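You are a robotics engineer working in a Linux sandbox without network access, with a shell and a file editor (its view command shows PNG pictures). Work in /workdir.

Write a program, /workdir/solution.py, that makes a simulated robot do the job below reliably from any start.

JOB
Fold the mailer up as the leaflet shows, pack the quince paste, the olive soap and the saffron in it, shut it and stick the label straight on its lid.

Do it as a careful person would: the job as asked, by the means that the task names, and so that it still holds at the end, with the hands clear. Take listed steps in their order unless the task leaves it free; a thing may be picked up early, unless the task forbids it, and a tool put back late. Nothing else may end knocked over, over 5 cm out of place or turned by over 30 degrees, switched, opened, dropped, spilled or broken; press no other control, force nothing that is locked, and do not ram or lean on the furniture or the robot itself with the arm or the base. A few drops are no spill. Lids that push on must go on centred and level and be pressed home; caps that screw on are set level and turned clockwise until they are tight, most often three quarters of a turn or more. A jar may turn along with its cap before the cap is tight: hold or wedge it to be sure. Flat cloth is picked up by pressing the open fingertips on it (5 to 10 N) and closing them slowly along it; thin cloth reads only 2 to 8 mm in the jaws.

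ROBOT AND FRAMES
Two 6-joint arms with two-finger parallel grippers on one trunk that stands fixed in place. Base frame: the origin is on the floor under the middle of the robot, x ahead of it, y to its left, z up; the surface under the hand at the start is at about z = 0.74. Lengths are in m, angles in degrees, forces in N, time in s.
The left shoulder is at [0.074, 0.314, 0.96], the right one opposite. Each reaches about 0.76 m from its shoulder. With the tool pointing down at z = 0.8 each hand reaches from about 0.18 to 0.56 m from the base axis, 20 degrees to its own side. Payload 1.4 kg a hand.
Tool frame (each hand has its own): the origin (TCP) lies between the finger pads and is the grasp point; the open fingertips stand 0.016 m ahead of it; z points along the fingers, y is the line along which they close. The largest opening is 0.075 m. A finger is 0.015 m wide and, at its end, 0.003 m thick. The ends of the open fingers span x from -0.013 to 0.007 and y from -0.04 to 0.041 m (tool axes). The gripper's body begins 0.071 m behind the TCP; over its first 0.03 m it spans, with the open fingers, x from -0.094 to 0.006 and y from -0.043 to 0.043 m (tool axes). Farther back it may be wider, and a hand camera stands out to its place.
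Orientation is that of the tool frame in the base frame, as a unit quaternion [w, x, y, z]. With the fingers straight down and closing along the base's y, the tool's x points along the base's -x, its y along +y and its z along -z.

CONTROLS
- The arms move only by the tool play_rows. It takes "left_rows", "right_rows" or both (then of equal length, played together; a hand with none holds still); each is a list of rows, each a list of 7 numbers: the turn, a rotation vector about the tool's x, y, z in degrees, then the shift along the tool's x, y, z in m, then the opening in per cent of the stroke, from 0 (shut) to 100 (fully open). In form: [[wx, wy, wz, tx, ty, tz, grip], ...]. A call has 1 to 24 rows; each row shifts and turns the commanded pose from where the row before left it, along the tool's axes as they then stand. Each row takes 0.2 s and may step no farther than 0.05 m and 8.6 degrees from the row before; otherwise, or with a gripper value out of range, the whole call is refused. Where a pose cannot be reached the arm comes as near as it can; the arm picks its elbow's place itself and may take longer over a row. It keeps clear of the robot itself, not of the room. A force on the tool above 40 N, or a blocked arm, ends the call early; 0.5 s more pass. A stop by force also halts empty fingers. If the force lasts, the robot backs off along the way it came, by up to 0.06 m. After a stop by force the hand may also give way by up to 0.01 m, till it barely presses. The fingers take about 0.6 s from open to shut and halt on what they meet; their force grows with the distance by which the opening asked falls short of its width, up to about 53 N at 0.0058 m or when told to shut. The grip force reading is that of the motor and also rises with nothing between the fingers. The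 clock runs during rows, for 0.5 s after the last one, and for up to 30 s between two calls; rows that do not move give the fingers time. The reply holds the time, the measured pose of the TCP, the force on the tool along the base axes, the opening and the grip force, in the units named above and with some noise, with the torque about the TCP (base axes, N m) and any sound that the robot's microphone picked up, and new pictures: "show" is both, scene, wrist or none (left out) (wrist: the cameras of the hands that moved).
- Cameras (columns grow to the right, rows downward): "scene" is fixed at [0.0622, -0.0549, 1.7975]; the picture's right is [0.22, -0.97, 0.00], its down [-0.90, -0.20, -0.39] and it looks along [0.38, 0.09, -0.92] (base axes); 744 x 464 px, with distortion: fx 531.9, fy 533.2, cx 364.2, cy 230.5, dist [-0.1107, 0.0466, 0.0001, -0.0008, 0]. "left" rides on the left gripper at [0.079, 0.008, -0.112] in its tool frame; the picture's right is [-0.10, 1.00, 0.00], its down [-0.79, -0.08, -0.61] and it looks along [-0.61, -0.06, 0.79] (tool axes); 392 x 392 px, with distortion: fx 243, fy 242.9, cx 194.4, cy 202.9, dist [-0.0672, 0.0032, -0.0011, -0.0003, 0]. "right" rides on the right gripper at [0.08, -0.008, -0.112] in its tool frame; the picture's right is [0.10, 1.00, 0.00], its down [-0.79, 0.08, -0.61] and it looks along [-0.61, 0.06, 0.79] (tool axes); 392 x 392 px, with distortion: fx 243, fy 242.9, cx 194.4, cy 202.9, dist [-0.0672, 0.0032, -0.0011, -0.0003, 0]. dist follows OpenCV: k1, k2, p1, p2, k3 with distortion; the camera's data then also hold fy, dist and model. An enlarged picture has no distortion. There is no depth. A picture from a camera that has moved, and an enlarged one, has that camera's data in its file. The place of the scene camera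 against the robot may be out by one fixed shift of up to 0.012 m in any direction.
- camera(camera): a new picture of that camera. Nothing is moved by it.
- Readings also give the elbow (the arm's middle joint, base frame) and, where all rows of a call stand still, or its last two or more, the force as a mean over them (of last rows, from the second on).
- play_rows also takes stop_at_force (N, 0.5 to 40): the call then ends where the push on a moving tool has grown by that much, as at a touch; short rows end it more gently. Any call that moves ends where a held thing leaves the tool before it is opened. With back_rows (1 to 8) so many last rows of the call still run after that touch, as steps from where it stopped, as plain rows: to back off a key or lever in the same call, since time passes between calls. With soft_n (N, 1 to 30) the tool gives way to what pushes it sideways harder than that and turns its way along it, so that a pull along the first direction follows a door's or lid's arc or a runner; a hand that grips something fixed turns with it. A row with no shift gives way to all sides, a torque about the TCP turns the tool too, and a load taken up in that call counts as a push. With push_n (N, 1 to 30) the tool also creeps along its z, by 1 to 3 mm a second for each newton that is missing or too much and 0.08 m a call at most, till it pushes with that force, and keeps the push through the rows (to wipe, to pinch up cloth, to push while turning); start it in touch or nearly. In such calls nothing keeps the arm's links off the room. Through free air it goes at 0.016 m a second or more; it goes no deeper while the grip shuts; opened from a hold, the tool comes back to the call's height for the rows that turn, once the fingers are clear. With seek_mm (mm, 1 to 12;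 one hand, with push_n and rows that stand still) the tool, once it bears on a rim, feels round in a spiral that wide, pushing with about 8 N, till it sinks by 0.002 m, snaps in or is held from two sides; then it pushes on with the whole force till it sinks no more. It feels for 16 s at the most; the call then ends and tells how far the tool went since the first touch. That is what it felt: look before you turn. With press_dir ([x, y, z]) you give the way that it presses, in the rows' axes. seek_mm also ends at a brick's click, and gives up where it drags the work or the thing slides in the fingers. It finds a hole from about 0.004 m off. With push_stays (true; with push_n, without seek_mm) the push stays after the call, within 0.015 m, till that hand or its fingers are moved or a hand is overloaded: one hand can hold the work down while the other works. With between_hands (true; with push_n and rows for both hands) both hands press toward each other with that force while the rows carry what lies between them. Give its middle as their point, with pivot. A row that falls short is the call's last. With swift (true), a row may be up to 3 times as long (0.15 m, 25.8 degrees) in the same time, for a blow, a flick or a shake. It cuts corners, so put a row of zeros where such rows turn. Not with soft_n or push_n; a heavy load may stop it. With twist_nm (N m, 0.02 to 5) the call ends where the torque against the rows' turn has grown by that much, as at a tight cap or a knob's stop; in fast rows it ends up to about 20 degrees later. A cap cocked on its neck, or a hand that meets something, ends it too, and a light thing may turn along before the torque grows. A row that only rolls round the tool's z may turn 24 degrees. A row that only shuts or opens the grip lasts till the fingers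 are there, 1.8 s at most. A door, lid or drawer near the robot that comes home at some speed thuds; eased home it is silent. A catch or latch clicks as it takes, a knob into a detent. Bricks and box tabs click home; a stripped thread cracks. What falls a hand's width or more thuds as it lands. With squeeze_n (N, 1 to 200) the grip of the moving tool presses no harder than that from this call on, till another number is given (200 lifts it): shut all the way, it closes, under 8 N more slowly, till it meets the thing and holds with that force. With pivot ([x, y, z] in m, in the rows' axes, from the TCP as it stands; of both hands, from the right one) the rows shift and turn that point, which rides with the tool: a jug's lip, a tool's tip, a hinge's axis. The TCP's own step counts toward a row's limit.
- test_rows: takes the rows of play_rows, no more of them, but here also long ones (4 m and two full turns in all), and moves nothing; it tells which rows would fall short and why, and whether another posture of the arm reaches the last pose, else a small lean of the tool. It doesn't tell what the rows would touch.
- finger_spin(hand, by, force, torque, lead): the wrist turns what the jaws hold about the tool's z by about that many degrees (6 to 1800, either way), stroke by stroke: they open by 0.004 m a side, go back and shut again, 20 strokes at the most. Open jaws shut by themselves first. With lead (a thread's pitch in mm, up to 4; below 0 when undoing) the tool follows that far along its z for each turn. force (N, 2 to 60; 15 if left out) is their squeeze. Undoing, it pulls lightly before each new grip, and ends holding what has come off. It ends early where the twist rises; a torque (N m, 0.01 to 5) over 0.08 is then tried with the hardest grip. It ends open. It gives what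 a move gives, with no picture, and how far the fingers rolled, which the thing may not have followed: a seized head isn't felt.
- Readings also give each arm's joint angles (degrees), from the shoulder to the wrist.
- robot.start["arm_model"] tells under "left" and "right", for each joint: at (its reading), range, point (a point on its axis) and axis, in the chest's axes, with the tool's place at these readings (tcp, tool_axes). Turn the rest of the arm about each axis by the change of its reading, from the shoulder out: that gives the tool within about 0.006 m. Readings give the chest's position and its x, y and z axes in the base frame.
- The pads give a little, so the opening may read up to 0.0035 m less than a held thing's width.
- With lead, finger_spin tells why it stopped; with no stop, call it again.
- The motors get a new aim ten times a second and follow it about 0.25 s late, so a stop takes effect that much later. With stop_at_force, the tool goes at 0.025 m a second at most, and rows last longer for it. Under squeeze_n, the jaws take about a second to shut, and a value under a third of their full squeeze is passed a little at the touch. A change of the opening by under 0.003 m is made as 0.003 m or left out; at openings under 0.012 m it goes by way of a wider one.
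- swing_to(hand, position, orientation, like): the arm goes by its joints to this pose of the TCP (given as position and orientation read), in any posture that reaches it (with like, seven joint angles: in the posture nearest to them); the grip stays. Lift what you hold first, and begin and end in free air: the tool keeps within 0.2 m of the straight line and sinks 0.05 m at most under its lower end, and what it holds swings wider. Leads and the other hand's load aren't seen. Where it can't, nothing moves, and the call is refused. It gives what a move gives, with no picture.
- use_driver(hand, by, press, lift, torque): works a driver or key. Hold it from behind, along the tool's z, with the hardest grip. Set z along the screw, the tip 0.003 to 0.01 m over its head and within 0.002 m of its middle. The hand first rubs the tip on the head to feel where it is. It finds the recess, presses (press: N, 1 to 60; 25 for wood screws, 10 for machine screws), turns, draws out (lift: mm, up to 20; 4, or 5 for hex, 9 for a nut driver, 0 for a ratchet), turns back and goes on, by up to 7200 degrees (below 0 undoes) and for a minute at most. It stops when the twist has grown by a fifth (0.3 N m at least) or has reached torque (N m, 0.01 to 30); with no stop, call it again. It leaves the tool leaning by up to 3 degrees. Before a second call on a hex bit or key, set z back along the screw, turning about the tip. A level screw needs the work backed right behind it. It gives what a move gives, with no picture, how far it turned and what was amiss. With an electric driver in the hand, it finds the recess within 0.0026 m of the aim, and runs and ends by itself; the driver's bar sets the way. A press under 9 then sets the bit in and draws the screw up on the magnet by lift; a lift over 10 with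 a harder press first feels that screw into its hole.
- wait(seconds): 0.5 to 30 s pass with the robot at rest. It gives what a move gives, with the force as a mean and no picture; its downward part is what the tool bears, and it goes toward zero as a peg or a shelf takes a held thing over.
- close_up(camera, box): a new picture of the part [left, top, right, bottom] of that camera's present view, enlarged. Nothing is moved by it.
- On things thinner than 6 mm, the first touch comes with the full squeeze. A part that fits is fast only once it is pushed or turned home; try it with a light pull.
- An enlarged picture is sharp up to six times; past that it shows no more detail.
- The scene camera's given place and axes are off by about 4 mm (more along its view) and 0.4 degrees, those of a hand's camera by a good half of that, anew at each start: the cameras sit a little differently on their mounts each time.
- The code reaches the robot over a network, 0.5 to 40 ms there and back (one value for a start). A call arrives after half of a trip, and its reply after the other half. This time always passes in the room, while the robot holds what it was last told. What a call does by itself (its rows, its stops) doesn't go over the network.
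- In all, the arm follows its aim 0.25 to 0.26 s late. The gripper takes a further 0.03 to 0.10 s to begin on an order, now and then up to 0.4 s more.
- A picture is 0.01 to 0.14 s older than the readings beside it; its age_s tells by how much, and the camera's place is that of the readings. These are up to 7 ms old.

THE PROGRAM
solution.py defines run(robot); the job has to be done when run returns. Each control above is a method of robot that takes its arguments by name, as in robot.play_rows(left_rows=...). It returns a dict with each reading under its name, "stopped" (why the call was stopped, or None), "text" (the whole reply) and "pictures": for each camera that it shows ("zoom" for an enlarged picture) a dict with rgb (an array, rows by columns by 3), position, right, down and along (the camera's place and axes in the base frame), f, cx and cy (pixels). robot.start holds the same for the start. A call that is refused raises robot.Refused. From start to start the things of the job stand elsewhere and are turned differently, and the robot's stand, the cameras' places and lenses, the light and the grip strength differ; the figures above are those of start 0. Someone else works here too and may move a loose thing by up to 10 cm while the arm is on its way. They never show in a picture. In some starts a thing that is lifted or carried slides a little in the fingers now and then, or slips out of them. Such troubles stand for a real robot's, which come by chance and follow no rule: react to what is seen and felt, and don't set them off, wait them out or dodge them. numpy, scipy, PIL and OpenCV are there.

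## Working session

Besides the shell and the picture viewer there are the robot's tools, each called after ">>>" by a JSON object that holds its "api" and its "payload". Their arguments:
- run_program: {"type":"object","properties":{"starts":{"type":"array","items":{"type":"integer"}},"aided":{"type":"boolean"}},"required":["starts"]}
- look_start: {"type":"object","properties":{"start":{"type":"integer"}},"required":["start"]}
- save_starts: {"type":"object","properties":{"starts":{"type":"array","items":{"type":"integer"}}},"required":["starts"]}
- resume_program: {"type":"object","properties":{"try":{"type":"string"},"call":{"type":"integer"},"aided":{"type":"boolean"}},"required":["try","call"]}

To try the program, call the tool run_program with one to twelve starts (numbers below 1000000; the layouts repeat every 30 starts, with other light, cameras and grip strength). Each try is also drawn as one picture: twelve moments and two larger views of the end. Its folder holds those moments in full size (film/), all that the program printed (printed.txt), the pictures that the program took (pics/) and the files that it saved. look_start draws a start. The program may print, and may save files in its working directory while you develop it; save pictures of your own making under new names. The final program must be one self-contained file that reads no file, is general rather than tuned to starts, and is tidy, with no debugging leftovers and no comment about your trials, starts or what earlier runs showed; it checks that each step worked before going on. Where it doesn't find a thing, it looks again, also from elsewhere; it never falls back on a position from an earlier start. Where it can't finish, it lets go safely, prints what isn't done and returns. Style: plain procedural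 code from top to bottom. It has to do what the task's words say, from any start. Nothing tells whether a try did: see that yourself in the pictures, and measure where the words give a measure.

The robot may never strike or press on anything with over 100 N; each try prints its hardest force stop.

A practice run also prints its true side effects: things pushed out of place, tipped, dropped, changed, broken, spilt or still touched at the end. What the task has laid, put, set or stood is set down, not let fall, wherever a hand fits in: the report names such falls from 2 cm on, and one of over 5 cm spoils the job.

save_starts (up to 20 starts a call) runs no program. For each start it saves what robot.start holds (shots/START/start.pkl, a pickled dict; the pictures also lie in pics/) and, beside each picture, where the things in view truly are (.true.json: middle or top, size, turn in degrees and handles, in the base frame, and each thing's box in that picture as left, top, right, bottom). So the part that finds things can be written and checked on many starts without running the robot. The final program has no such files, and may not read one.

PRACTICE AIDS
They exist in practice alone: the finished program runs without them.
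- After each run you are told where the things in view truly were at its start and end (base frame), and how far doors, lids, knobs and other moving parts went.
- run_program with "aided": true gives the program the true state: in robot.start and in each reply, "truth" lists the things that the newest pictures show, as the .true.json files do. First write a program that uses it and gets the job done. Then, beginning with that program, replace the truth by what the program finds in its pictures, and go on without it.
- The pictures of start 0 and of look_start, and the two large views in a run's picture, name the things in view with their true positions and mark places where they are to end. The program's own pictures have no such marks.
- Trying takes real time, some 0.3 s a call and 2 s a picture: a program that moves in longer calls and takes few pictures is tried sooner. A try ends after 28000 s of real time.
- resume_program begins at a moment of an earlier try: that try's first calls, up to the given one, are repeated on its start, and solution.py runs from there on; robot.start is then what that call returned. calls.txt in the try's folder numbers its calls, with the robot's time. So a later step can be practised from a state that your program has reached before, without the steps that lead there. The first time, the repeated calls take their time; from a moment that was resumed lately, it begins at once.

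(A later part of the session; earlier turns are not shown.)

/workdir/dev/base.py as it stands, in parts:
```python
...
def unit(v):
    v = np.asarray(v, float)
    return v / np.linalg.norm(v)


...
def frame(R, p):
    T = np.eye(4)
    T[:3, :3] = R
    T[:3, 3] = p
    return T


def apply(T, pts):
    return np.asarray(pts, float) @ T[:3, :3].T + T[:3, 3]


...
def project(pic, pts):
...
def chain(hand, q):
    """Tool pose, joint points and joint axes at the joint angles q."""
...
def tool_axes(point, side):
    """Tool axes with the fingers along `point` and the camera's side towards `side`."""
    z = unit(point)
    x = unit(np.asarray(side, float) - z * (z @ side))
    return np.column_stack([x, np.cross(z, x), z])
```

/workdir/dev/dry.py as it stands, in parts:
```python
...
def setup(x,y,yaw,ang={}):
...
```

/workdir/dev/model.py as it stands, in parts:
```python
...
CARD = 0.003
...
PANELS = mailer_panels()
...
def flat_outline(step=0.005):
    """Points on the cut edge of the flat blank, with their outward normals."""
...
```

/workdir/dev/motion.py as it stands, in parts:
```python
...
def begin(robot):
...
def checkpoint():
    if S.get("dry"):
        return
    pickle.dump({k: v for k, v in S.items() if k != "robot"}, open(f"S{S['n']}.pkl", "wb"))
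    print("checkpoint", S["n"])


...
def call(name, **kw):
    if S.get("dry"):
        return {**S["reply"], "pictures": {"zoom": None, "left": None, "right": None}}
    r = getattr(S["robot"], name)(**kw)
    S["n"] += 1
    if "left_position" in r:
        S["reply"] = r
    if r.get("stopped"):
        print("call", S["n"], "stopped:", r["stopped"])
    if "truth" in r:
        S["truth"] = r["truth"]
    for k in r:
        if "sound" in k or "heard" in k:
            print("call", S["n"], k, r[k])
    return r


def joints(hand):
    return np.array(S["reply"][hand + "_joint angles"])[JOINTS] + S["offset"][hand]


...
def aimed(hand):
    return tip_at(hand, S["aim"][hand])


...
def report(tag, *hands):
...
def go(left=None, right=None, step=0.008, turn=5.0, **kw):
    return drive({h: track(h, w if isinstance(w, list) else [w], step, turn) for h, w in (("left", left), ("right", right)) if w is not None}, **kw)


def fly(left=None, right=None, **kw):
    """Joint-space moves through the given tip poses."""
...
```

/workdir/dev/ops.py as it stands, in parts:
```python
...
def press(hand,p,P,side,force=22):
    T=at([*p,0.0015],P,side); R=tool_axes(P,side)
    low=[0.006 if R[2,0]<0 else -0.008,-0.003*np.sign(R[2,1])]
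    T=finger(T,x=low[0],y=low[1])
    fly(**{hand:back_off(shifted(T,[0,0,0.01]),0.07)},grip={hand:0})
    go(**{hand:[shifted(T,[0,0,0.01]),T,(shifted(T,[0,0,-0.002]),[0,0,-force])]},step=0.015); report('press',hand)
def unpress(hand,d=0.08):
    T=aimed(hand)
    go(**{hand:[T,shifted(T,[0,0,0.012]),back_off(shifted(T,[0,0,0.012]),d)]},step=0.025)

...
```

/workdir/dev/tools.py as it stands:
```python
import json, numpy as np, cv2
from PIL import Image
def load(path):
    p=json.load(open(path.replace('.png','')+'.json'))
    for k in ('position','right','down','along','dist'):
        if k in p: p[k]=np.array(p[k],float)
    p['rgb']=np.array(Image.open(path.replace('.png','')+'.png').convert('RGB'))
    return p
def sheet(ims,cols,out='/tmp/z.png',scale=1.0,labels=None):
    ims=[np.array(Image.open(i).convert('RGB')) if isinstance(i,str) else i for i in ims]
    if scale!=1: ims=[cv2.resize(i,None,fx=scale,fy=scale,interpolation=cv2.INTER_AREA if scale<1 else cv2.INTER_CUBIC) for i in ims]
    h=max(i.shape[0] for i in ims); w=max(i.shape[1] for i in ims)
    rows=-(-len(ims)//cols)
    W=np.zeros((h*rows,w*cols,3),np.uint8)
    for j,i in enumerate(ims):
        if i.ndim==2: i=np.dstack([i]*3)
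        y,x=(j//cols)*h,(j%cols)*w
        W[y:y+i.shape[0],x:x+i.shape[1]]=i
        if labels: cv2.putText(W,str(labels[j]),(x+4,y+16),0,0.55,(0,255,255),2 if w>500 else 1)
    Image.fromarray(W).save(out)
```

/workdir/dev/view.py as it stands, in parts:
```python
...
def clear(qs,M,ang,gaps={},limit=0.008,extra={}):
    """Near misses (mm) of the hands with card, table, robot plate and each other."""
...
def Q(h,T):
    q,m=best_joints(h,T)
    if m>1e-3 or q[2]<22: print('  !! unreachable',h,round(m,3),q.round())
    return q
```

```bash
cd /workdir && cat > dev/vision.py <<'EOF'
from motion import *
from scipy.optimize import least_squares

OUTLINE, OUTWARD = flat_outline()


def small_move(x):
    return frame(Rotation.from_rotvec(x[:3]).as_matrix(), x[3:6])


def lying(x, y, yaw):
    return frame(rot(UP, yaw), [x, y, TABLE + CARD / 2])


def yaw_of(T):
    return np.degrees(np.arctan2(T[1, 0], T[0, 0]))


def camera_frame(pic):
    return frame(Rotation.from_matrix(np.column_stack([pic["right"], pic["down"], pic["along"]])).as_matrix(), pic["position"])


def placed(pic, C):
    return {**pic, "right": C[:3, 0], "down": C[:3, 1], "along": C[:3, 2], "position": C[:3, 3]}


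def true_camera(shot, errors):
    """The picture with its camera put where the calibration says it stood."""
    C, e = shot["given"], errors[shot["camera"]]
    if shot["camera"] in HANDS:
        hand, q = shot["camera"], shot["joints"]
        C = frame(np.eye(3), [0, 0, e[12]]) @ chain(hand, q + np.degrees(e[6:12]))[0] @ np.linalg.inv(chain(hand, q)[0]) @ C
    return placed(shot, C @ small_move(e))


def snapshot(camera, box=None):
    if box is None:
        pic = call("camera", camera=camera)["pictures"][camera]
    else:
        pic = call("close_up", camera=camera, box=[float(v) for v in box])["pictures"]["zoom"]
    shot = {k: np.array(v) if isinstance(v, (list, tuple)) else v for k, v in pic.items()}
    shot.update(camera=camera, given=camera_frame(shot), log=np.log(cv2.GaussianBlur(np.float32(shot["rgb"]), (0, 0), 0.7) + 4))
    if camera in HANDS:
        shot["joints"] = joints(camera) - S["offset"][camera]
    return true_camera(shot, S["errors"])


def scene_of(points, margin=0.02):
    """An enlarged scene picture that just holds these points."""
    whole = S["scene"]
    px = project(whole, points)
    size = np.array(whole["rgb"].shape[1::-1], float)
    middle = (px.min(0) + px.max(0)) / 2
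    half = size / 2 * np.clip(((np.ptp(px, axis=0) + 2 * margin * whole["f"]) / size).max(), 1 / 6, 1)
    middle = np.clip(middle, half, size - half)
    return snapshot("scene", np.r_[middle - half, middle + half])


def sample(image, px):
    px = np.asarray(px, np.float32)
    flat = px.reshape(-1, px.shape[-2], 2)
    out = cv2.remap(image, flat[..., 0], flat[..., 1], cv2.INTER_LINEAR, borderValue=(np.nan,) * 3)
    return out.reshape(px.shape[:-1] + image.shape[2:])


def from_above(pic, centre, half, z, cell):
    """Log colours of the plane z on a grid whose columns run along x and rows along y."""
    ticks = np.arange(-half, half + cell / 2, cell)
    x, y = np.meshgrid(centre[0] + ticks, centre[1] + ticks)
    grid = np.stack([x, y, 0 * x + z], -1)
    ahead = (grid - pic["position"]) @ pic["along"] > 0.02
    return np.where(ahead[..., None], sample(pic["log"], project(pic, grid)), np.nan), grid


def warmth(log):
    return log[..., 0] - log[..., 2]


def blank_mask(yaw, half, cell):
    n = round(half / cell)
    mask = np.zeros((2 * n + 1, 2 * n + 1), np.uint8)
    for panel in PANELS.values():
        poly = np.array(panel[3]) @ rot(UP, yaw)[:2, :2].T / cell + n
        cv2.fillPoly(mask, [np.int32(np.round(poly * 16))], 1, shift=4)
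    return mask


def match_blank(pic, centre, reach, yaws, cell=0.004):
    """The best place of the flat blank within reach of centre, its score, and the warmth of card and table."""
    log, grid = from_above(pic, centre, 0.32 + reach, TABLE + CARD, cell)
    warm = warmth(log)
    lit = np.isfinite(warm) & (np.nan_to_num(log[..., 0]) > np.nanpercentile(log[..., 0], 75) - 1.0)
    counts, edges = np.histogram(warm[lit], np.arange(-0.5, 2.5, 0.02))
    counts = cv2.GaussianBlur(np.float32(counts)[None], (0, 0), 2)[0]
    peaks = [edges[i] + 0.01 for i in range(1, len(counts) - 1) if counts[i] == counts[max(i - 5, 0):i + 6].max() > 0.04 * counts.max()]
    best = (-1.0, None, None)
    for card in peaks:
        like = np.where(lit, np.exp(-((warm - card) / 0.13) ** 2), 0)
        table = np.where(lit, np.clip((warm - card - 0.12) / 0.12, 0, 1), 0)
        if table.sum() < 0.1 * lit.sum():
            continue
        for yaw in yaws:
            inside = blank_mask(yaw, 0.32, cell)
            ring = cv2.dilate(inside, np.ones((13, 13), np.uint8)) - inside
            score = cv2.matchTemplate(np.float32(like - table), np.float32(inside) - ring, cv2.TM_CCORR) / (inside.sum() + ring.sum())
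            row, col = np.unravel_index(score.argmax(), score.shape)
            if score.max() > best[0]:
                n = inside.shape[0] // 2
                best = (score.max(), lying(*grid[row + n, col + n, :2], yaw), card)
    return best


def outline_edges(pic, M, card, span):
    """Where the blank's cut edge shows within span pixels of its place: points, pixel normals and pixels."""
    px = project(pic, apply(M, OUTLINE))
    along = project(pic, apply(M, OUTLINE + 0.001 * np.cross(UP, OUTWARD))) - px
    normal = along[:, ::-1] * [-1, 1] / (np.linalg.norm(along, axis=1)[:, None] + 1e-9)
    steps = np.arange(-span - 2, span + 2.01, 0.5)
    log = sample(pic["log"], px[:, None] + steps[None, :, None] * normal[:, None])
    warm, lit = warmth(log), log[..., 0] > np.percentile(pic["log"][..., 0], 75) - 1.0
    like = np.exp(-((warm - card) / 0.16) ** 2) * lit
    score = np.nan_to_num(np.clip(like[:, :-6] - like[:, 6:], 0, 1) * (warm[:, 6:] > warm[:, :-6]) * lit[:, 6:])
    weight = score ** 4 * (np.abs(np.arange(score.shape[1]) - score.argmax(1)[:, None]) < 5)
    shift = weight @ steps[3:-3] / (weight.sum(1) + 1e-9)
    seen = (score.max(1) > 0.4) & ((apply(M, OUTLINE) - pic["position"]) @ pic["along"] > 0.05)
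    return OUTLINE[seen], normal[seen], (px + shift[:, None] * normal)[seen]


def misfit(pic, M, edges):
    points, normal, px = edges
    return ((project(pic, apply(M, points)) - px) * normal).sum(1)


def fit_blank(pic, M, card, spans, tilt):
    """The blank's pose refined on its outline; tilt is how far the camera's attitude may be out (rad)."""
    x, prior = np.zeros(6), np.array([tilt, tilt, 0.2, 0.05, 0.05, 0.2 * tilt])
    for span in spans:
        edges = outline_edges(pic, M @ small_move(x), card, span)
        if len(edges[0]) < 40:
            return None, None
        x = least_squares(lambda x: np.r_[misfit(pic, M @ small_move(x), edges), x / prior], x,
                          loss="cauchy", f_scale=max(span / 6, 0.6), x_scale=prior).x
    close = np.abs(misfit(pic, M @ small_move(x), edges)) < 1.2
    if close.sum() < max(40, 0.6 * len(close)):
        return None, None
    return M @ small_move(x), [e[close] for e in edges]


PRIOR = {"scene": np.r_[[0.008] * 3, [0.01] * 3], **{h: np.r_[[0.005] * 3, [0.003] * 3, [0.05] * 6, 0.003] for h in HANDS}}


def calibrate(sightings, blanks):
    """Fits the cameras' errors, the joints' zeros and the blank's places to all the outlines seen."""
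    prior = np.concatenate(list(PRIOR.values()))

    def unpack(x):
        parts = np.split(x, np.cumsum([len(p) for p in PRIOR.values()]))
        return dict(zip(PRIOR, parts)), [lying(p[0], p[1], np.degrees(p[2])) for p in parts[-1].reshape(-1, 3)]

    def residuals(x):
        errors, places = unpack(x)
        return np.concatenate([misfit(true_camera(shot, errors), places[k], edges) for shot, k, edges in sightings] + [2 * x[:len(prior)] / prior])
    x = np.r_[np.concatenate([S["errors"][c] for c in PRIOR]), np.ravel([[*M[:2, 3], np.radians(yaw_of(M))] for M in blanks])]
    fit = least_squares(residuals, x, loss="soft_l1", x_scale=0.01, max_nfev=20)
    S["errors"], blanks[:] = unpack(fit.x)
    for hand in HANDS:
        offset = np.degrees(S["errors"][hand][6:12])
        S["aim"][hand] = S["aim"][hand] + offset - S["offset"][hand]
        S["offset"][hand] = offset
    return np.sqrt(np.mean(fit.fun[:-len(prior)] ** 2))


def parked(hand):
    s = 1 if hand == "left" else -1
    return frame(tool_axes([0.1, 0.15 * s, -1], [-1, -s, 0]), [0.22, 0.48 * s, 0.97])


def viewing(hand, target, lean, roll, distance):
    """Tip pose from which the hand's camera sees the target; lean is outward and inward of the arm's line."""
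    s = 1 if hand == "left" else -1
    out = unit(np.r_[target[:2] - [0.06, 0.3 * s], 0])
    R = tool_axes(lean[0] * out - lean[1] * s * np.cross(UP, out) - UP, rot(UP, -s * roll) @ -out)
    return frame(R, target - R @ (np.array([0.08, 0, -0.128]) + distance * np.array([-0.61, 0, 0.79])))


VIEWS = [((0.0, 0.0), 0, 0.36), ((-0.1, 0.45), 20, 0.33), ((0.35, 0.5), 80, 0.33), ((0.5, 0.0), 75, 0.3), ((0.45, 0.2), -70, 0.3)]


def survey():
    S["errors"] = {c: 0 * p for c, p in PRIOR.items()}
    S["scene"] = {k: np.array(v) if isinstance(v, (list, tuple)) else v for k, v in S["scene"].items()}
    fly(left=parked("left"), right=parked("right"), hold=1)
    pic = scene_of(np.array([(x, y, TABLE) for x in (0.15, 0.78) for y in (-0.3, 0.45)]), 0)
    score, M, card = match_blank(pic, (0.43, 0.08), 0.2, range(0, 360, 6))
    print("blank", round(score, 2), M[:2, 3], yaw_of(M), round(card, 2))
    pic = scene_of(apply(M, OUTLINE))
    M, edges = fit_blank(pic, M, card, (16, 8, 4, 3), 0.01)
    sightings, blanks = [(pic, 0, edges)], [lying(*M[:2, 3], yaw_of(M))]
    for hand in HANDS:
        for lean, roll, distance in VIEWS:
            target = np.clip(apply(blanks[0], [0, 0.04, 0]), [0.38, 0.02, 0], [0.46, 0.16, 1])
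            fly(**{hand: viewing(hand, target, lean, roll, distance)}, hold=1)
            pic = snapshot(hand)
            first = not any(s[0]["camera"] == hand for s in sightings)
            score, M, card = match_blank(pic, blanks[0][:2, 3], 0.06 if first else 0.03, yaw_of(blanks[0]) + np.arange(-9, 10, 3))
            M, edges = fit_blank(pic, M, card, (20, 12, 6, 3, 3), 0.08) if M is not None else (None, None)
            if edges:
                sightings.append((pic, 0, edges))
                if first: calibrate(sightings, blanks)
            print(hand, round(score, 2), card, edges and len(edges[0]))
        fly(**{hand: parked(hand)})
    print("rms", calibrate(sightings, blanks))
    S["M"], S["sightings"], S["blanks"] = blanks[0], sightings, blanks
    np.set_printoptions(precision=1, suppress=True, linewidth=200)
    print("M", blanks[0][:2, 3] * 1000, round(yaw_of(blanks[0]), 1), "scene", np.degrees(S["errors"]["scene"][:3]), S["errors"]["scene"][3:] * 1000)
    for h in HANDS:
        e = S["errors"][h]
        print(h, np.degrees(e[:3]), e[3:6] * 1000, np.degrees(e[6:12]), round(e[12] * 1000, 1))
EOF
cat > /tmp/d2.py <<'EOF'
import sys; sys.path.insert(0,'/workdir/dev')
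from dry import *
from vision import *
setup(0.42,0.1,-90)
for h in HANDS:
    print(h,Q(h,parked(h)).round())
    for tx,ty in ((0.38,0.02),(0.46,0.02),(0.38,0.16),(0.46,0.16)):
        for v in VIEWS:
            T=viewing(h,np.array([tx,ty,0.7415]),*v); q=Q(h,T)
            print(h[0],tx,ty,v,T[:3,3].round(2),q.round(),clear({h:q},S['M'],{},limit=0.07).count('table'),[w for w in clear({h:q},S['M'],{}).split() if 'plate' in w])
EOF
python3 /tmp/d2.py
```

```text
left [-47.  -7. 109.  68.  92.  -2.]
l 0.38 0.02 ((0.0, 0.0), 0, 0.36) [0.27 0.11 0.9 ] [ 41.  14. 104.  62.  90.   0.] 0 []
l 0.38 0.02 ((-0.1, 0.45), 20, 0.33) [0.36 0.16 0.86] [ 19.  39.  81.  75.  70. -44.] 0 []
l 0.38 0.02 ((0.35, 0.5), 80, 0.33) [0.46 0.17 0.8 ] [   9.   34.  101.   43.   59. -115.] 0 []
l 0.38 0.02 ((0.5, 0.0), 75, 0.3) [0.39 0.14 0.83] [ 30.   9. 134.  11.  85. -87.] 0 []
l 0.38 0.02 ((0.45, 0.2), -70, 0.3) [0.27 0.02 0.84] [ 42.   7. 133.  15.  80.  72.] 0 []
l 0.46 0.02 ((0.0, 0.0), 0, 0.36) [0.35 0.1  0.9 ] [35. 28. 85. 67. 90.  0.] 0 []
l 0.46 0.02 ((-0.1, 0.45), 20, 0.33) [0.43 0.16 0.86] [ 16.  55.  53.  86.  69. -41.] 0 []
l 0.46 0.02 ((0.35, 0.5), 80, 0.33) [0.52 0.18 0.8 ] [   8.   44.   83.   48.   59. -110.] 0 []
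l 0.46 0.02 ((0.5, 0.0), 75, 0.3) [0.46 0.14 0.83] [ 26.  20. 119.  15.  86. -85.] 0 []
l 0.46 0.02 ((0.45, 0.2), -70, 0.3) [0.35 0.   0.84] [ 35.  19. 117.  19.  80.  72.] 0 []
l 0.38 0.16 ((0.0, 0.0), 0, 0.36) [0.25 0.22 0.9 ] [ 24.  -2. 122.  60.  90.   0.] 0 []
l 0.38 0.16 ((-0.1, 0.45), 20, 0.33) [0.32 0.29 0.86] [ -3.  25. 103.  68.  71. -49.] 0 []
  !! unreachable left 0.014 [ -15.   24.  117.   41.   59. -118.]
l 0.38 0.16 ((0.35, 0.5), 80, 0.33) [0.41 0.33 0.8 ] [ -15.   24.  117.   41.   59. -118.] 0 []
l 0.38 0.16 ((0.5, 0.0), 75, 0.3) [0.36 0.28 0.83] [  8.  -7. 150.  11.  83. -90.] 0 []
l 0.38 0.16 ((0.45, 0.2), -70, 0.3) [0.28 0.12 0.84] [ 24. -10. 149.  16.  80.  73.] 0 []
l 0.46 0.16 ((0.0, 0.0), 0, 0.36) [0.33 0.21 0.9 ] [ 19.  14. 104.  62.  90.   0.] 0 []
l 0.46 0.16 ((-0.1, 0.45), 20, 0.33) [0.39 0.28 0.86] [ -3.  39.  81.  75.  70. -44.] 0 []
l 0.46 0.16 ((0.35, 0.5), 80, 0.33) [0.47 0.33 0.8 ] [ -13.   34.  101.   43.   59. -115.] 0 []
l 0.46 0.16 ((0.5, 0.0), 75, 0.3) [0.43 0.28 0.83] [  8.   8. 134.  11.  85. -87.] 0 []
l 0.46 0.16 ((0.45, 0.2), -70, 0.3) [0.36 0.11 0.84] [ 20.   7. 133.  15.  80.  72.] 0 []
right [-47.  -7. 109.  68.  92.  -2.]
r 0.38 0.02 ((0.0, 0.0), 0, 0.36) [ 0.28 -0.08  0.9 ] [45. 20. 96. 64. 90.  0.] 0 []
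r 0.38 0.02 ((-0.1, 0.45), 20, 0.33) [ 0.37 -0.12  0.86] [ 24.  45.  70.  79.  69. -43.] 0 []
r 0.38 0.02 ((0.35, 0.5), 80, 0.33) [ 0.47 -0.13  0.8 ] [  15.   38.   94.   45.   59. -113.] 0 []
r 0.38 0.02 ((0.5, 0.0), 75, 0.3) [ 0.4  -0.1   0.83] [ 35.  14. 128.  12.  85. -86.] 0 []
r 0.38 0.02 ((0.45, 0.2), -70, 0.3) [0.27 0.02 0.84] [ 46.  13. 126.  17.  80.  72.] 0 []
r 0.46 0.02 ((0.0, 0.0), 0, 0.36) [ 0.35 -0.07  0.9 ] [39. 33. 76. 70. 90.  0.] 0 []
  !! unreachable right 0.032 [ 20.  64.  34.  88.  69. -40.]
r 0.46 0.02 ((-0.1, 0.45), 20, 0.33) [ 0.44 -0.12  0.86] [ 20.  64.  34.  88.  69. -40.] 0 []
r 0.46 0.02 ((0.35, 0.5), 80, 0.33) [ 0.53 -0.14  0.8 ] [  13.   49.   75.   51.   59. -108.] 0 []
r 0.46 0.02 ((0.5, 0.0), 75, 0.3) [ 0.47 -0.1   0.83] [ 30.  25. 112.  17.  86. -84.] 0 []
r 0.46 0.02 ((0.45, 0.2), -70, 0.3) [0.35 0.03 0.84] [ 39.  24. 111.  21.  80.  72.] 0 []
r 0.38 0.16 ((0.0, 0.0), 0, 0.36) [0.3  0.05 0.9 ] [55. 47. 54. 79. 90.  0.] 0 []
  !! unreachable right 0.04 [ 39.  80.   2.  88.  68. -38.]
r 0.38 0.16 ((-0.1, 0.45), 20, 0.33) [0.4  0.02 0.86] [ 39.  80.   2.  88.  68. -38.] 0 []
r 0.38 0.16 ((0.35, 0.5), 80, 0.33) [0.49 0.03 0.8 ] [  32.   60.   54.   59.   59. -105.] 0 []
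r 0.38 0.16 ((0.5, 0.0), 75, 0.3) [0.42 0.05 0.83] [ 47.  33.  98.  22.  87. -84.] 0 []
r 0.38 0.16 ((0.45, 0.2), -70, 0.3) [0.27 0.14 0.84] [56. 33. 96. 26. 80. 72.] 0 []
  !! unreachable right 0.014 [49. 71.  8. 88. 90.  0.]
r 0.46 0.16 ((0.0, 0.0), 0, 0.36) [0.37 0.05 0.9 ] [49. 71.  8. 88. 90.  0.] 0 []
  !! unreachable right 0.047 [ 34.  63.  36.  77.  68. -34.]
r 0.46 0.16 ((-0.1, 0.45), 20, 0.33) [0.46 0.02 0.86] [ 34.  63.  36.  77.  68. -34.] 0 []
  !! unreachable right 0.007 [  27.   84.    7.   80.   60. -102.]
r 0.46 0.16 ((0.35, 0.5), 80, 0.33) [0.56 0.02 0.8 ] [  27.   84.    7.   80.   60. -102.] 0 []
r 0.46 0.16 ((0.5, 0.0), 75, 0.3) [0.49 0.04 0.83] [ 42.  43.  81.  29.  87. -83.] 0 []
r 0.46 0.16 ((0.45, 0.2), -70, 0.3) [0.35 0.15 0.84] [49. 43. 79. 33. 80. 72.] 0 []
```

```bash
cd /workdir && python3 - <<'EOF'
s=open('dev/vision.py').read()
s=s.replace("VIEWS = [((0.0, 0.0), 0, 0.36), ((-0.1, 0.45), 20, 0.33), ((0.35, 0.5), 80, 0.33), ((0.5, 0.0), 75, 0.3), ((0.45, 0.2), -70, 0.3)]",
"VIEWS = [((0.0, 0.0), 0, 0.36), ((0.05, 0.45), 15, 0.35), ((0.35, 0.4), 60, 0.38), ((0.5, 0.0), 75, 0.34), ((0.45, 0.2), -70, 0.33)]")
s=s.replace("target = np.clip(apply(blanks[0], [0, 0.04, 0]), [0.38, 0.02, 0], [0.46, 0.16, 1])","target = np.array([0.42, 0.12 if hand == 'left' else 0.03, TABLE])")
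s=s.replace("""    if camera in HANDS:
        shot["joints"] = joints(camera) - S["offset"][camera]
""","""    if camera in HANDS:
        shot["joints"] = joints(camera) - S["offset"][camera]
    S.setdefault("shots", []).append(({k: v for k, v in shot.items() if k != "log"}, S["reply"].get("truth"), S.get("truth"), {h: joints(h) - S["offset"][h] for h in HANDS}, S["n"]))
""")
open('dev/vision.py','w').write(s)
s=open('dev/motion.py').read()
s=s.replace("""if k != "robot"}""","""if k not in ("robot", "shots")}""")
s+='''

def dump():
    pickle.dump(S.get("shots", []), open("shots.pkl", "wb"))
'''
open('dev/motion.py','w').write(s)
EOF
sed -i 's/for tx,ty in ((0.38,0.02),(0.46,0.02),(0.38,0.16),(0.46,0.16))/for tx,ty in ((0.42,0.12 if h=="left" else 0.03),)/' /tmp/d2.py; python3 /tmp/d2.py
cat > solution.py <<'EOF'
import sys,time
sys.path.insert(0,'/workdir/dev')
from ops import *
from vision import *
def run(robot):
    begin(robot); S['ang']={}
    try:
        t=time.time(); survey(); print('real',time.time()-t); checkpoint()
        for h,p,P in (('left',(-0.03,0.0),[0.3,0.2,-1]),('right',(0.03,0.0),[-0.3,0.3,-1])):
            press(h,p,P,[0,-1,0],8); print('model vs read',(chain(h,joints(h)-S['offset'][h])[0][:3,3]-S['reply'][h+'_position'])*1000)
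            go(**{h:(aimed(h),[0,0,-25])}); report('25',h); unpress(h); fly(**{h:parked(h)})
    finally: dump()
EOF
```

```text
left [-47.  -7. 109.  68.  92.  -2.]
l 0.42 0.12 ((0.0, 0.0), 0, 0.36) [0.3  0.18 0.9 ] [ 27.   9. 110.  61.  90.   0.] 0 []
l 0.42 0.12 ((0.05, 0.45), 15, 0.35) [0.34 0.26 0.86] [ -0.  22. 106.  62.  67. -42.] 0 []
l 0.42 0.12 ((0.35, 0.4), 60, 0.38) [0.4  0.33 0.82] [ -14.   20.  115.   45.   62. -101.] 0 []
l 0.42 0.12 ((0.5, 0.0), 75, 0.34) [0.4  0.27 0.85] [  8.  -2. 139.  18.  82. -93.] 0 []
l 0.42 0.12 ((0.45, 0.2), -70, 0.33) [0.29 0.08 0.86] [ 30.  -4. 139.  20.  81.  75.] 0 []
right [-47.  -7. 109.  68.  92.  -2.]
r 0.42 0.03 ((0.0, 0.0), 0, 0.36) [ 0.32 -0.06  0.9 ] [43. 28. 85. 67. 90.  0.] 0 []
r 0.42 0.03 ((0.05, 0.45), 15, 0.35) [ 0.38 -0.13  0.86] [ 21.  38.  81.  68.  67. -36.] 0 []
r 0.42 0.03 ((0.35, 0.4), 60, 0.38) [ 0.46 -0.18  0.82] [ 10.  32.  96.  47.  62. -92.] 0 []
r 0.42 0.03 ((0.5, 0.0), 75, 0.34) [ 0.44 -0.12  0.85] [ 29.  15. 120.  20.  84. -89.] 0 []
r 0.42 0.03 ((0.45, 0.2), -70, 0.33) [0.29 0.03 0.86] [ 45.  14. 119.  22.  81.  74.] 0 []
```

>>> {"api": "run_program", "payload": {"starts": [16,6], "aided": true}}

```text
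start 16: the program ran to its end; ended at 66 s after 35 calls; force stops 0; side effects: none; picture: runs/022_start16/film.png
truly, at the start (base frame, m): mailer middle [0.424, 0.078, 0.741], turned -98.0 degrees; quince paste middle [0.352, 0.529, 0.749], turned -54.0 degrees; mailer inside top [0.428, 0.077, 0.743], turned -98.0 degrees; olive soap middle [0.505, 0.405, 0.749], turned -149.0 degrees; saffron middle [0.607, -0.169, 0.748], turned -33.0 degrees; label middle [0.413, -0.236, 0.815], turned -74.0 degrees; mailer left front ear middle [0.355, 0.202, 0.741], turned to -0.0 degrees (shut 90.0, open 0.0); mailer front wall middle [0.338, 0.089, 0.741], turned to 0.0 degrees (shut 90.0, open 0.0); label feeder middle [0.452, -0.224, 0.777], turned -74.0 degrees; mailer left outer wall middle [0.441, 0.203, 0.741], turned to -0.0 degrees (shut 90.0, open 0.0); mailer left wall top middle [0.445, 0.238, 0.741], turned to 0.0 degrees (shut 90.0, open 0.0); mailer left inner wall middle [0.45, 0.273, 0.741], turned to 0.0 degrees (shut 90.0, open 0.0); mailer right front ear middle [0.325, -0.024, 0.741], turned to -0.0 degrees (shut 90.0, open 0.0); mailer left back ear middle [0.523, 0.179, 0.741], turned to 0.0 degrees (shut 90.0, open 0.0); mailer back wall middle [0.51, 0.066, 0.741], turned to -0.0 degrees (shut 90.0, open 0.0); mailer right outer wall middle [0.407, -0.047, 0.741], turned to -0.0 degrees (shut 90.0, open 0.0)
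truly, at the end (base frame, m): mailer middle [0.425, 0.079, 0.742], turned -98.0 degrees; quince paste middle [0.352, 0.529, 0.749], turned -54.0 degrees; mailer inside top [0.429, 0.078, 0.743], turned -98.0 degrees; olive soap middle [0.505, 0.405, 0.749], turned -149.0 degrees; saffron middle [0.607, -0.169, 0.748], turned -33.0 degrees; label middle [0.413, -0.236, 0.815], turned -74.0 degrees; label feeder middle [0.452, -0.224, 0.777], turned -74.0 degrees; mailer left front ear middle [0.356, 0.203, 0.742], turned to 0.0 degrees (shut 90.0, open 0.0); mailer left inner wall middle [0.451, 0.274, 0.742], turned to -0.0 degrees (shut 90.0, open 0.0); mailer left wall top middle [0.447, 0.239, 0.742], turned to -0.0 degrees (shut 90.0, open 0.0); mailer left outer wall middle [0.442, 0.203, 0.742], turned to 0.0 degrees (shut 90.0, open 0.0)
truly, parts that move: mailer left front ear turns from 90 (shut) to 0 (open) degrees: -0 at the start, -0 to -0 on the way, 0 at the end; mailer front wall turns from 90 (shut) to 0 (open) degrees: 0 at the start, 0 to 0 on the way, 0 at the end; mailer left outer wall turns from 90 (shut) to 0 (open) degrees: -0 at the start, -0 to -0 on the way, 0 at the end; mailer left wall top turns from 90 (shut) to 0 (open) degrees: 0 at the start, 0 to 0 on the way, -0 at the end; mailer left inner wall turns from 90 (shut) to 0 (open) degrees: 0 at the start, 0 to 0 on the way, -0 at the end; mailer right front ear turns from 90 (shut) to 0 (open) degrees: -0 at the start, -0 to -0 on the way, 0 at the end; mailer left back ear turns from 90 (shut) to 0 (open) degrees: 0 at the start, 0 to 0 on the way, 0 at the end; mailer back wall turns from 90 (shut) to 0 (open) degrees: -0 at the start, -0 to -0 on the way, -0 at the end
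blank 0.9 [0.414 0.076] -96.00000000000001 0.47
left 0.63 0.5300000000000009 207
left 0.6 0.5100000000000009 185
left 0.66 0.5100000000000009 277
left 0.79 0.5100000000000009 284
left 0.71 0.5100000000000009 228
right 0.51 0.4900000000000009 131
right 0.64 0.4900000000000009 230
right 0.64 0.4900000000000009 178
right 0.78 0.4900000000000009 261
right 0.71 0.4900000000000009 233
rms 0.5441315110304483
M [416.7  63.3] -99.5 scene [ 0.4 -0.1  1.7] [10.8 -0.5  8.7]
left [-0.1  0.3  0.3] [-2.3 -0.3  4.5] [ 2.7 -1.1  0.8 -1.3  1.1 -0.1] -0.9
right [-0.3 -0.3 -0.1] [-0.2  3.3  1.2] [-1.7 -1.3  1.7  3.6  1.1  2.4] -8.8
real 43.068663597106934
checkpoint 25
27 press |l p[-28, 6, 5] e[0, 0, 4] F[0, 0, 12] |M [424, 78, 741] -98 t0 
model vs read [-0.2 -0.3 -0. ]
28 25 |l p[-30, 2, 1] e[-3, -4, -1] F[-1, 1, 27] |M [424, 78, 741] -98 t0 
32 press |r p[31, 4, 8] e[3, -2, 6] F[-1, 0, 14] |M [424, 78, 741] -98 t0 
model vs read [ 0.3 -0.3  0.3]
33 25 |r p[35, -4, -3] e[7, -10, -5] F[-1, -1, 26] |M [424, 78, 741] -98 t0

start 6: the program ran to its end; ended at 67 s after 35 calls; force stops 0; side effects: none; picture: runs/022_start6/film.png
truly, at the start (base frame, m): mailer middle [0.375, 0.099, 0.741], turned -94.0 degrees; quince paste middle [0.376, 0.475, 0.749], turned 48.0 degrees; mailer inside top [0.379, 0.099, 0.743], turned -94.0 degrees; olive soap middle [0.537, 0.481, 0.749], turned 96.0 degrees; saffron middle [0.35, -0.19, 0.748], turned 175.0 degrees; label middle [0.565, -0.252, 0.815], turned -50.0 degrees; mailer right front ear middle [0.282, -0.008, 0.741], turned to -0.0 degrees (shut 90.0, open 0.0); mailer left inner wall middle [0.389, 0.296, 0.741], turned to 0.0 degrees (shut 90.0, open 0.0); mailer left wall top middle [0.387, 0.26, 0.741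], turned to 0.0 degrees (shut 90.0, open 0.0); mailer right wall top middle [0.363, -0.062, 0.741], turned to 0.0 degrees (shut 90.0, open 0.0); mailer right outer wall middle [0.366, -0.027, 0.741], turned to -0.0 degrees (shut 90.0, open 0.0); mailer right inner wall middle [0.36, -0.098, 0.741], turned to 0.0 degrees (shut 90.0, open 0.0); mailer left outer wall middle [0.384, 0.225, 0.741], turned to -0.0 degrees (shut 90.0, open 0.0); mailer left front ear middle [0.298, 0.219, 0.741], turned to -0.0 degrees (shut 90.0, open 0.0); mailer front wall middle [0.289, 0.105, 0.741], turned to 0.0 degrees (shut 90.0, open 0.0); mailer left back ear middle [0.468, 0.206, 0.741], turned to 0.0 degrees (shut 90.0, open 0.0)
truly, at the end (base frame, m): mailer middle [0.376, 0.1, 0.742], turned -94.0 degrees; quince paste middle [0.376, 0.475, 0.749], turned 48.0 degrees; mailer inside top [0.38, 0.099, 0.743], turned -94.0 degrees; olive soap middle [0.537, 0.481, 0.749], turned 96.0 degrees; saffron middle [0.35, -0.19, 0.748], turned 175.0 degrees; label middle [0.565, -0.252, 0.815], turned -50.0 degrees; mailer left inner wall middle [0.39, 0.296, 0.742], turned to -0.0 degrees (shut 90.0, open 0.0); mailer left front ear middle [0.299, 0.219, 0.742], turned to 0.0 degrees (shut 90.0, open 0.0); mailer left wall top middle [0.388, 0.261, 0.742], turned to -0.0 degrees (shut 90.0, open 0.0); mailer left outer wall middle [0.385, 0.225, 0.742], turned to 0.0 degrees (shut 90.0, open 0.0)
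truly, parts that move: mailer right front ear turns from 90 (shut) to 0 (open) degrees: -0 at the start, -0 to -0 on the way, 0 at the end; mailer left inner wall turns from 90 (shut) to 0 (open) degrees: 0 at the start, 0 to 0 on the way, -0 at the end; mailer left wall top turns from 90 (shut) to 0 (open) degrees: 0 at the start, 0 to 0 on the way, -0 at the end; mailer right wall top turns from 90 (shut) to 0 (open) degrees: 0 at the start, 0 to 0 on the way, -0 at the end; mailer right outer wall turns from 90 (shut) to 0 (open) degrees: -0 at the start, -0 to -0 on the way, 0 at the end; mailer right inner wall turns from 90 (shut) to 0 (open) degrees: 0 at the start, 0 to 0 on the way, -0 at the end; mailer left outer wall turns from 90 (shut) to 0 (open) degrees: -0 at the start, -0 to -0 on the way, 0 at the end; mailer left front ear turns from 90 (shut) to 0 (open) degrees: -0 at the start, -0 to -0 on the way, 0 at the end
blank 0.9 [0.366 0.092] -96.00000000000001 0.41
left 0.64 0.45000000000000084 217
left 0.66 0.45000000000000084 198
left 0.74 0.45000000000000084 268
left 0.74 0.45000000000000084 264
left 0.69 0.45000000000000084 238
right 0.59 0.4900000000000009 186
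right 0.68 0.4900000000000009 213
right 0.75 0.47000000000000086 276
right 0.79 0.4900000000000009 251
right 0.75 0.4900000000000009 285
rms 0.4747472379669557
M [376.4  76.8] -97.0 scene [ 0.5 -0.4  3. ] [10.7 -6.8 17.6]
left [-0.   0.1  0.1] [-1.2  3.9 -2.6] [ 2.9 -0.9 -0.3 -2.4 -0.7  4.2] -3.0
right [-0.  -0.1 -0.2] [ 0.7 -0.1  1.8] [-2.8 -1.2  2.4  2.   1.3 -0.5] -2.8
real 43.8990843296051
checkpoint 25
27 press |l p[-31, 6, 6] e[-3, 0, 4] F[-1, -2, 13] |M [375, 99, 741] -94 t0 
model vs read [-0.2  0.1  0. ]
28 25 |l p[-34, -1, 0] e[-6, -7, -1] F[0, 0, 27] |M [375, 99, 741] -94 t0 
32 press |r p[31, 2, 3] e[3, -4, 1] F[0, -1, 11] |M [375, 99, 741] -94 t0 
model vs read [-0.6 -0.   0.3]
33 25 |r p[36, -4, -6] e[9, -10, -8] F[1, -2, 26] |M [375, 99, 741] -94 t0
```

```bash
cd /workdir && python3 /tmp/d.py; cat > /tmp/e.py <<'EOF'
import sys,pickle; sys.path.insert(0,'/workdir/dev')
from vision import *
from tools import *
np.set_printoptions(precision=2,suppress=True,linewidth=200)
for run,true in (('022_start16',(0.424,0.078,-98)),('022_start6',(0.375,0.099,-94))):
    S.update(pickle.load(open(f'/workdir/runs/{run}/S25.pkl','rb')))
    M=lying(*true); allr=[]
    for shot,k,edges in S['sightings']:
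        pic=placed(shot,shot['given'])
        x=least_squares(lambda x: misfit(placed(shot,shot['given']@small_move(x)),M,edges),np.zeros(6),x_scale=0.01,loss='soft_l1').x
        r=misfit(placed(shot,shot['given']@small_move(x)),M,edges)
        scale=np.linalg.norm(apply(M,edges[0])-shot['position'],axis=1)/shot['f']*1000
        print(shot['camera'],len(r),'rms px',r.std().round(2),'mean mm',(r*scale).mean().round(2),np.degrees(x[:3]),x[3:]*1000, 'joint fit rms',misfit(true_camera(shot,S['errors']),S['blanks'][0],edges).std().round(2))
        allr.append((edges[0],r*scale))
    if run.endswith('6'):
        P=np.vstack([a for a,b in allr]); R=np.concatenate([b for a,b in allr])
        im=np.full((900,1000,3),255,np.uint8)
        for p,n in zip(OUTLINE,OUTWARD):
            m=np.linalg.norm(P-p,axis=1)<1e-6
            c=(int(500+p[0]*2000),int(620-p[1]*2000)); cv2.circle(im,c,2,(0,0,0),-1)
            if m.sum()>1:
                d=-np.median(R[m])*30; cv2.line(im,c,(int(c[0]+n[0]*d),int(c[1]-n[1]*d)),(255,0,0),2)
        sheet([im],1)
EOF
python3 /tmp/e.py
```

```text
0 left off [ 1.6 -0.2  0.7 -1.6  3.6  2.5] mount [-0.2 -0.2 -0.   1.9  0.6 -3.1] blank [-0.3  0.1 -0.1] flex [0.0, 0.0, 0.0, 0.0, 0.0, 0.0] play [0. 0. 0. 0. 0. 0.] rms [0.7 1.1 0.7 0.3 0.1 0.2]
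0 right off [ 0.7  0.3  0.4 -0.9  2.4 -0.7] mount [-0.1 -0.1 -0.   0.9 -0.2 -2.9] blank [0.3 0.1 0. ] flex [0.0, 0.0, 0.0, 0.0, 0.0, 0.0] play [0. 0. 0. 0. 0. 0.] rms [0.8 0.9 0.8 0.2 0.1 0.2]
1 left off [ 1.6 -1.   0.6 -1.8  3.6  2.4] mount [-0.2 -0.  -0.   2.1  0.4 -1.6] blank [-0.4  0.1 -0. ] flex [-0.0, 0.05, 0.06, 0.36, 1.39, -0.02] play [0. 0. 0. 0. 0. 0.] rms [0.6 1.1 0.6 0.2 0.1 0.1]
1 right off [ 0.7  0.   0.1 -1.   2.4 -0.6] mount [-0.1 -0.  -0.   1.1 -0.2 -2.1] blank [ 0.2  0.  -0. ] flex [-0.0, 0.01, 0.07, 0.1, 0.87, 0.05] play [0. 0. 0. 0. 0. 0.] rms [0.8 0.9 0.8 0.2 0.1 0.2]
2 left off [ 1.6 -0.9  0.5 -1.9  3.6  2.5] mount [-0.2 -0.  -0.   2.2  0.4 -1.5] blank [-0.4  0.1 -0. ] flex [-0.0, 0.05, 0.06, 0.14, 1.05, -0.02] play [ 0.  -0.1  0.1  0.3  0.1 -0. ] rms [0.7 1.1 0.6 0.1 0.1 0.1]
2 right off [ 0.7  0.   0.1 -0.8  2.4 -0.6] mount [-0.1 -0.  -0.   1.  -0.2 -2.2] blank [ 0.2  0.  -0. ] flex [-0.0, 0.01, 0.07, 0.1, 0.95, 0.0] play [ 0.   0.   0.  -0.1 -0.   0. ] rms [0.8 0.9 0.8 0.2 0.1 0.2]
[ 0.  10.3  5.2  0.6 -0.   0. ] [0.  1.5 0.2 0.2 0.1 0. ]
scene 332 rms px 0.28 mean mm 0.03 [ 0.44 -0.61  0.28] [10.66  5.34  8.69] joint fit rms 0.28
left 207 rms px 0.31 mean mm 0.01 [-1.52  0.82  2.03] [-2.19 -3.08  5.03] joint fit rms 0.45
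left 185 rms px 0.25 mean mm 0.02 [-0.35  0.53  3.1 ] [ 0.29 -1.34  5.11] joint fit rms 0.82
left 277 rms px 0.26 mean mm 0.11 [ 1.13 -0.45  2.14] [2.13 2.31 2.88] joint fit rms 0.44
left 284 rms px 0.26 mean mm 0.1 [1.   0.39 1.97] [1.19 3.54 0.36] joint fit rms 0.48
left 228 rms px 0.32 mean mm 0.2 [-1.74 -1.39  0.93] [ 1.86 -4.51  3.11] joint fit rms 0.53
right 131 rms px 0.31 mean mm -0.08 [ 3.5  -2.95  1.46] [-1.33  3.61  2.89] joint fit rms 0.95
right 230 rms px 0.27 mean mm 0.06 [ 2.99 -1.62  3.99] [ 0.95  4.63 -0.67] joint fit rms 0.45
right 178 rms px 0.24 mean mm -0.0 [ 0.44 -0.09  5.54] [ 6.96 -3.45  3.25] joint fit rms 0.34
right 261 rms px 0.31 mean mm 0.06 [0.7  1.12 4.97] [ 9.12 -7.7   3.61] joint fit rms 0.52
right 233 rms px 0.32 mean mm 0.07 [-0.31 -5.53 -0.14] [-3.75  3.58 15.77] joint fit rms 0.56
scene 331 rms px 0.29 mean mm -0.02 [ 0.43 -1.09 -0.02] [ 9.    6.32 15.9 ] joint fit rms 0.3
left 217 rms px 0.34 mean mm -0.0 [-3.78  2.5  -3.5 ] [-13.27  -5.84  -2.74] joint fit rms 0.57
left 198 rms px 0.32 mean mm -0.01 [-3.16  3.53 -0.61] [-9.48 -5.68 -2.75] joint fit rms 0.68
left 268 rms px 0.31 mean mm 0.04 [0.22 4.28 0.03] [-13.26   4.73  -8.67] joint fit rms 0.42
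left 264 rms px 0.33 mean mm 0.06 [-0.04  5.2  -0.86] [-13.74   8.13  -9.77] joint fit rms 0.4
left 238 rms px 0.35 mean mm 0.08 [-0.99 -0.27 -4.93] [ -6.98   2.68 -10.81] joint fit rms 0.42
right 186 rms px 0.26 mean mm 0.01 [ 3.03 -0.4  -1.2 ] [-9.04  2.68  3.94] joint fit rms 0.46
right 213 rms px 0.27 mean mm -0.01 [3.01 0.39 0.64] [-4.92  4.4   1.39] joint fit rms 0.44
right 276 rms px 0.31 mean mm -0.06 [1.03 2.02 2.33] [-3.44 -3.71  3.47] joint fit rms 0.39
right 251 rms px 0.32 mean mm 0.01 [0.97 2.7  1.7 ] [-0.13 -9.49  3.49] joint fit rms 0.4
right 285 rms px 0.33 mean mm 0.03 [-0.09 -2.65 -2.4 ] [-6.46  2.78 15.41] joint fit rms 0.4
```

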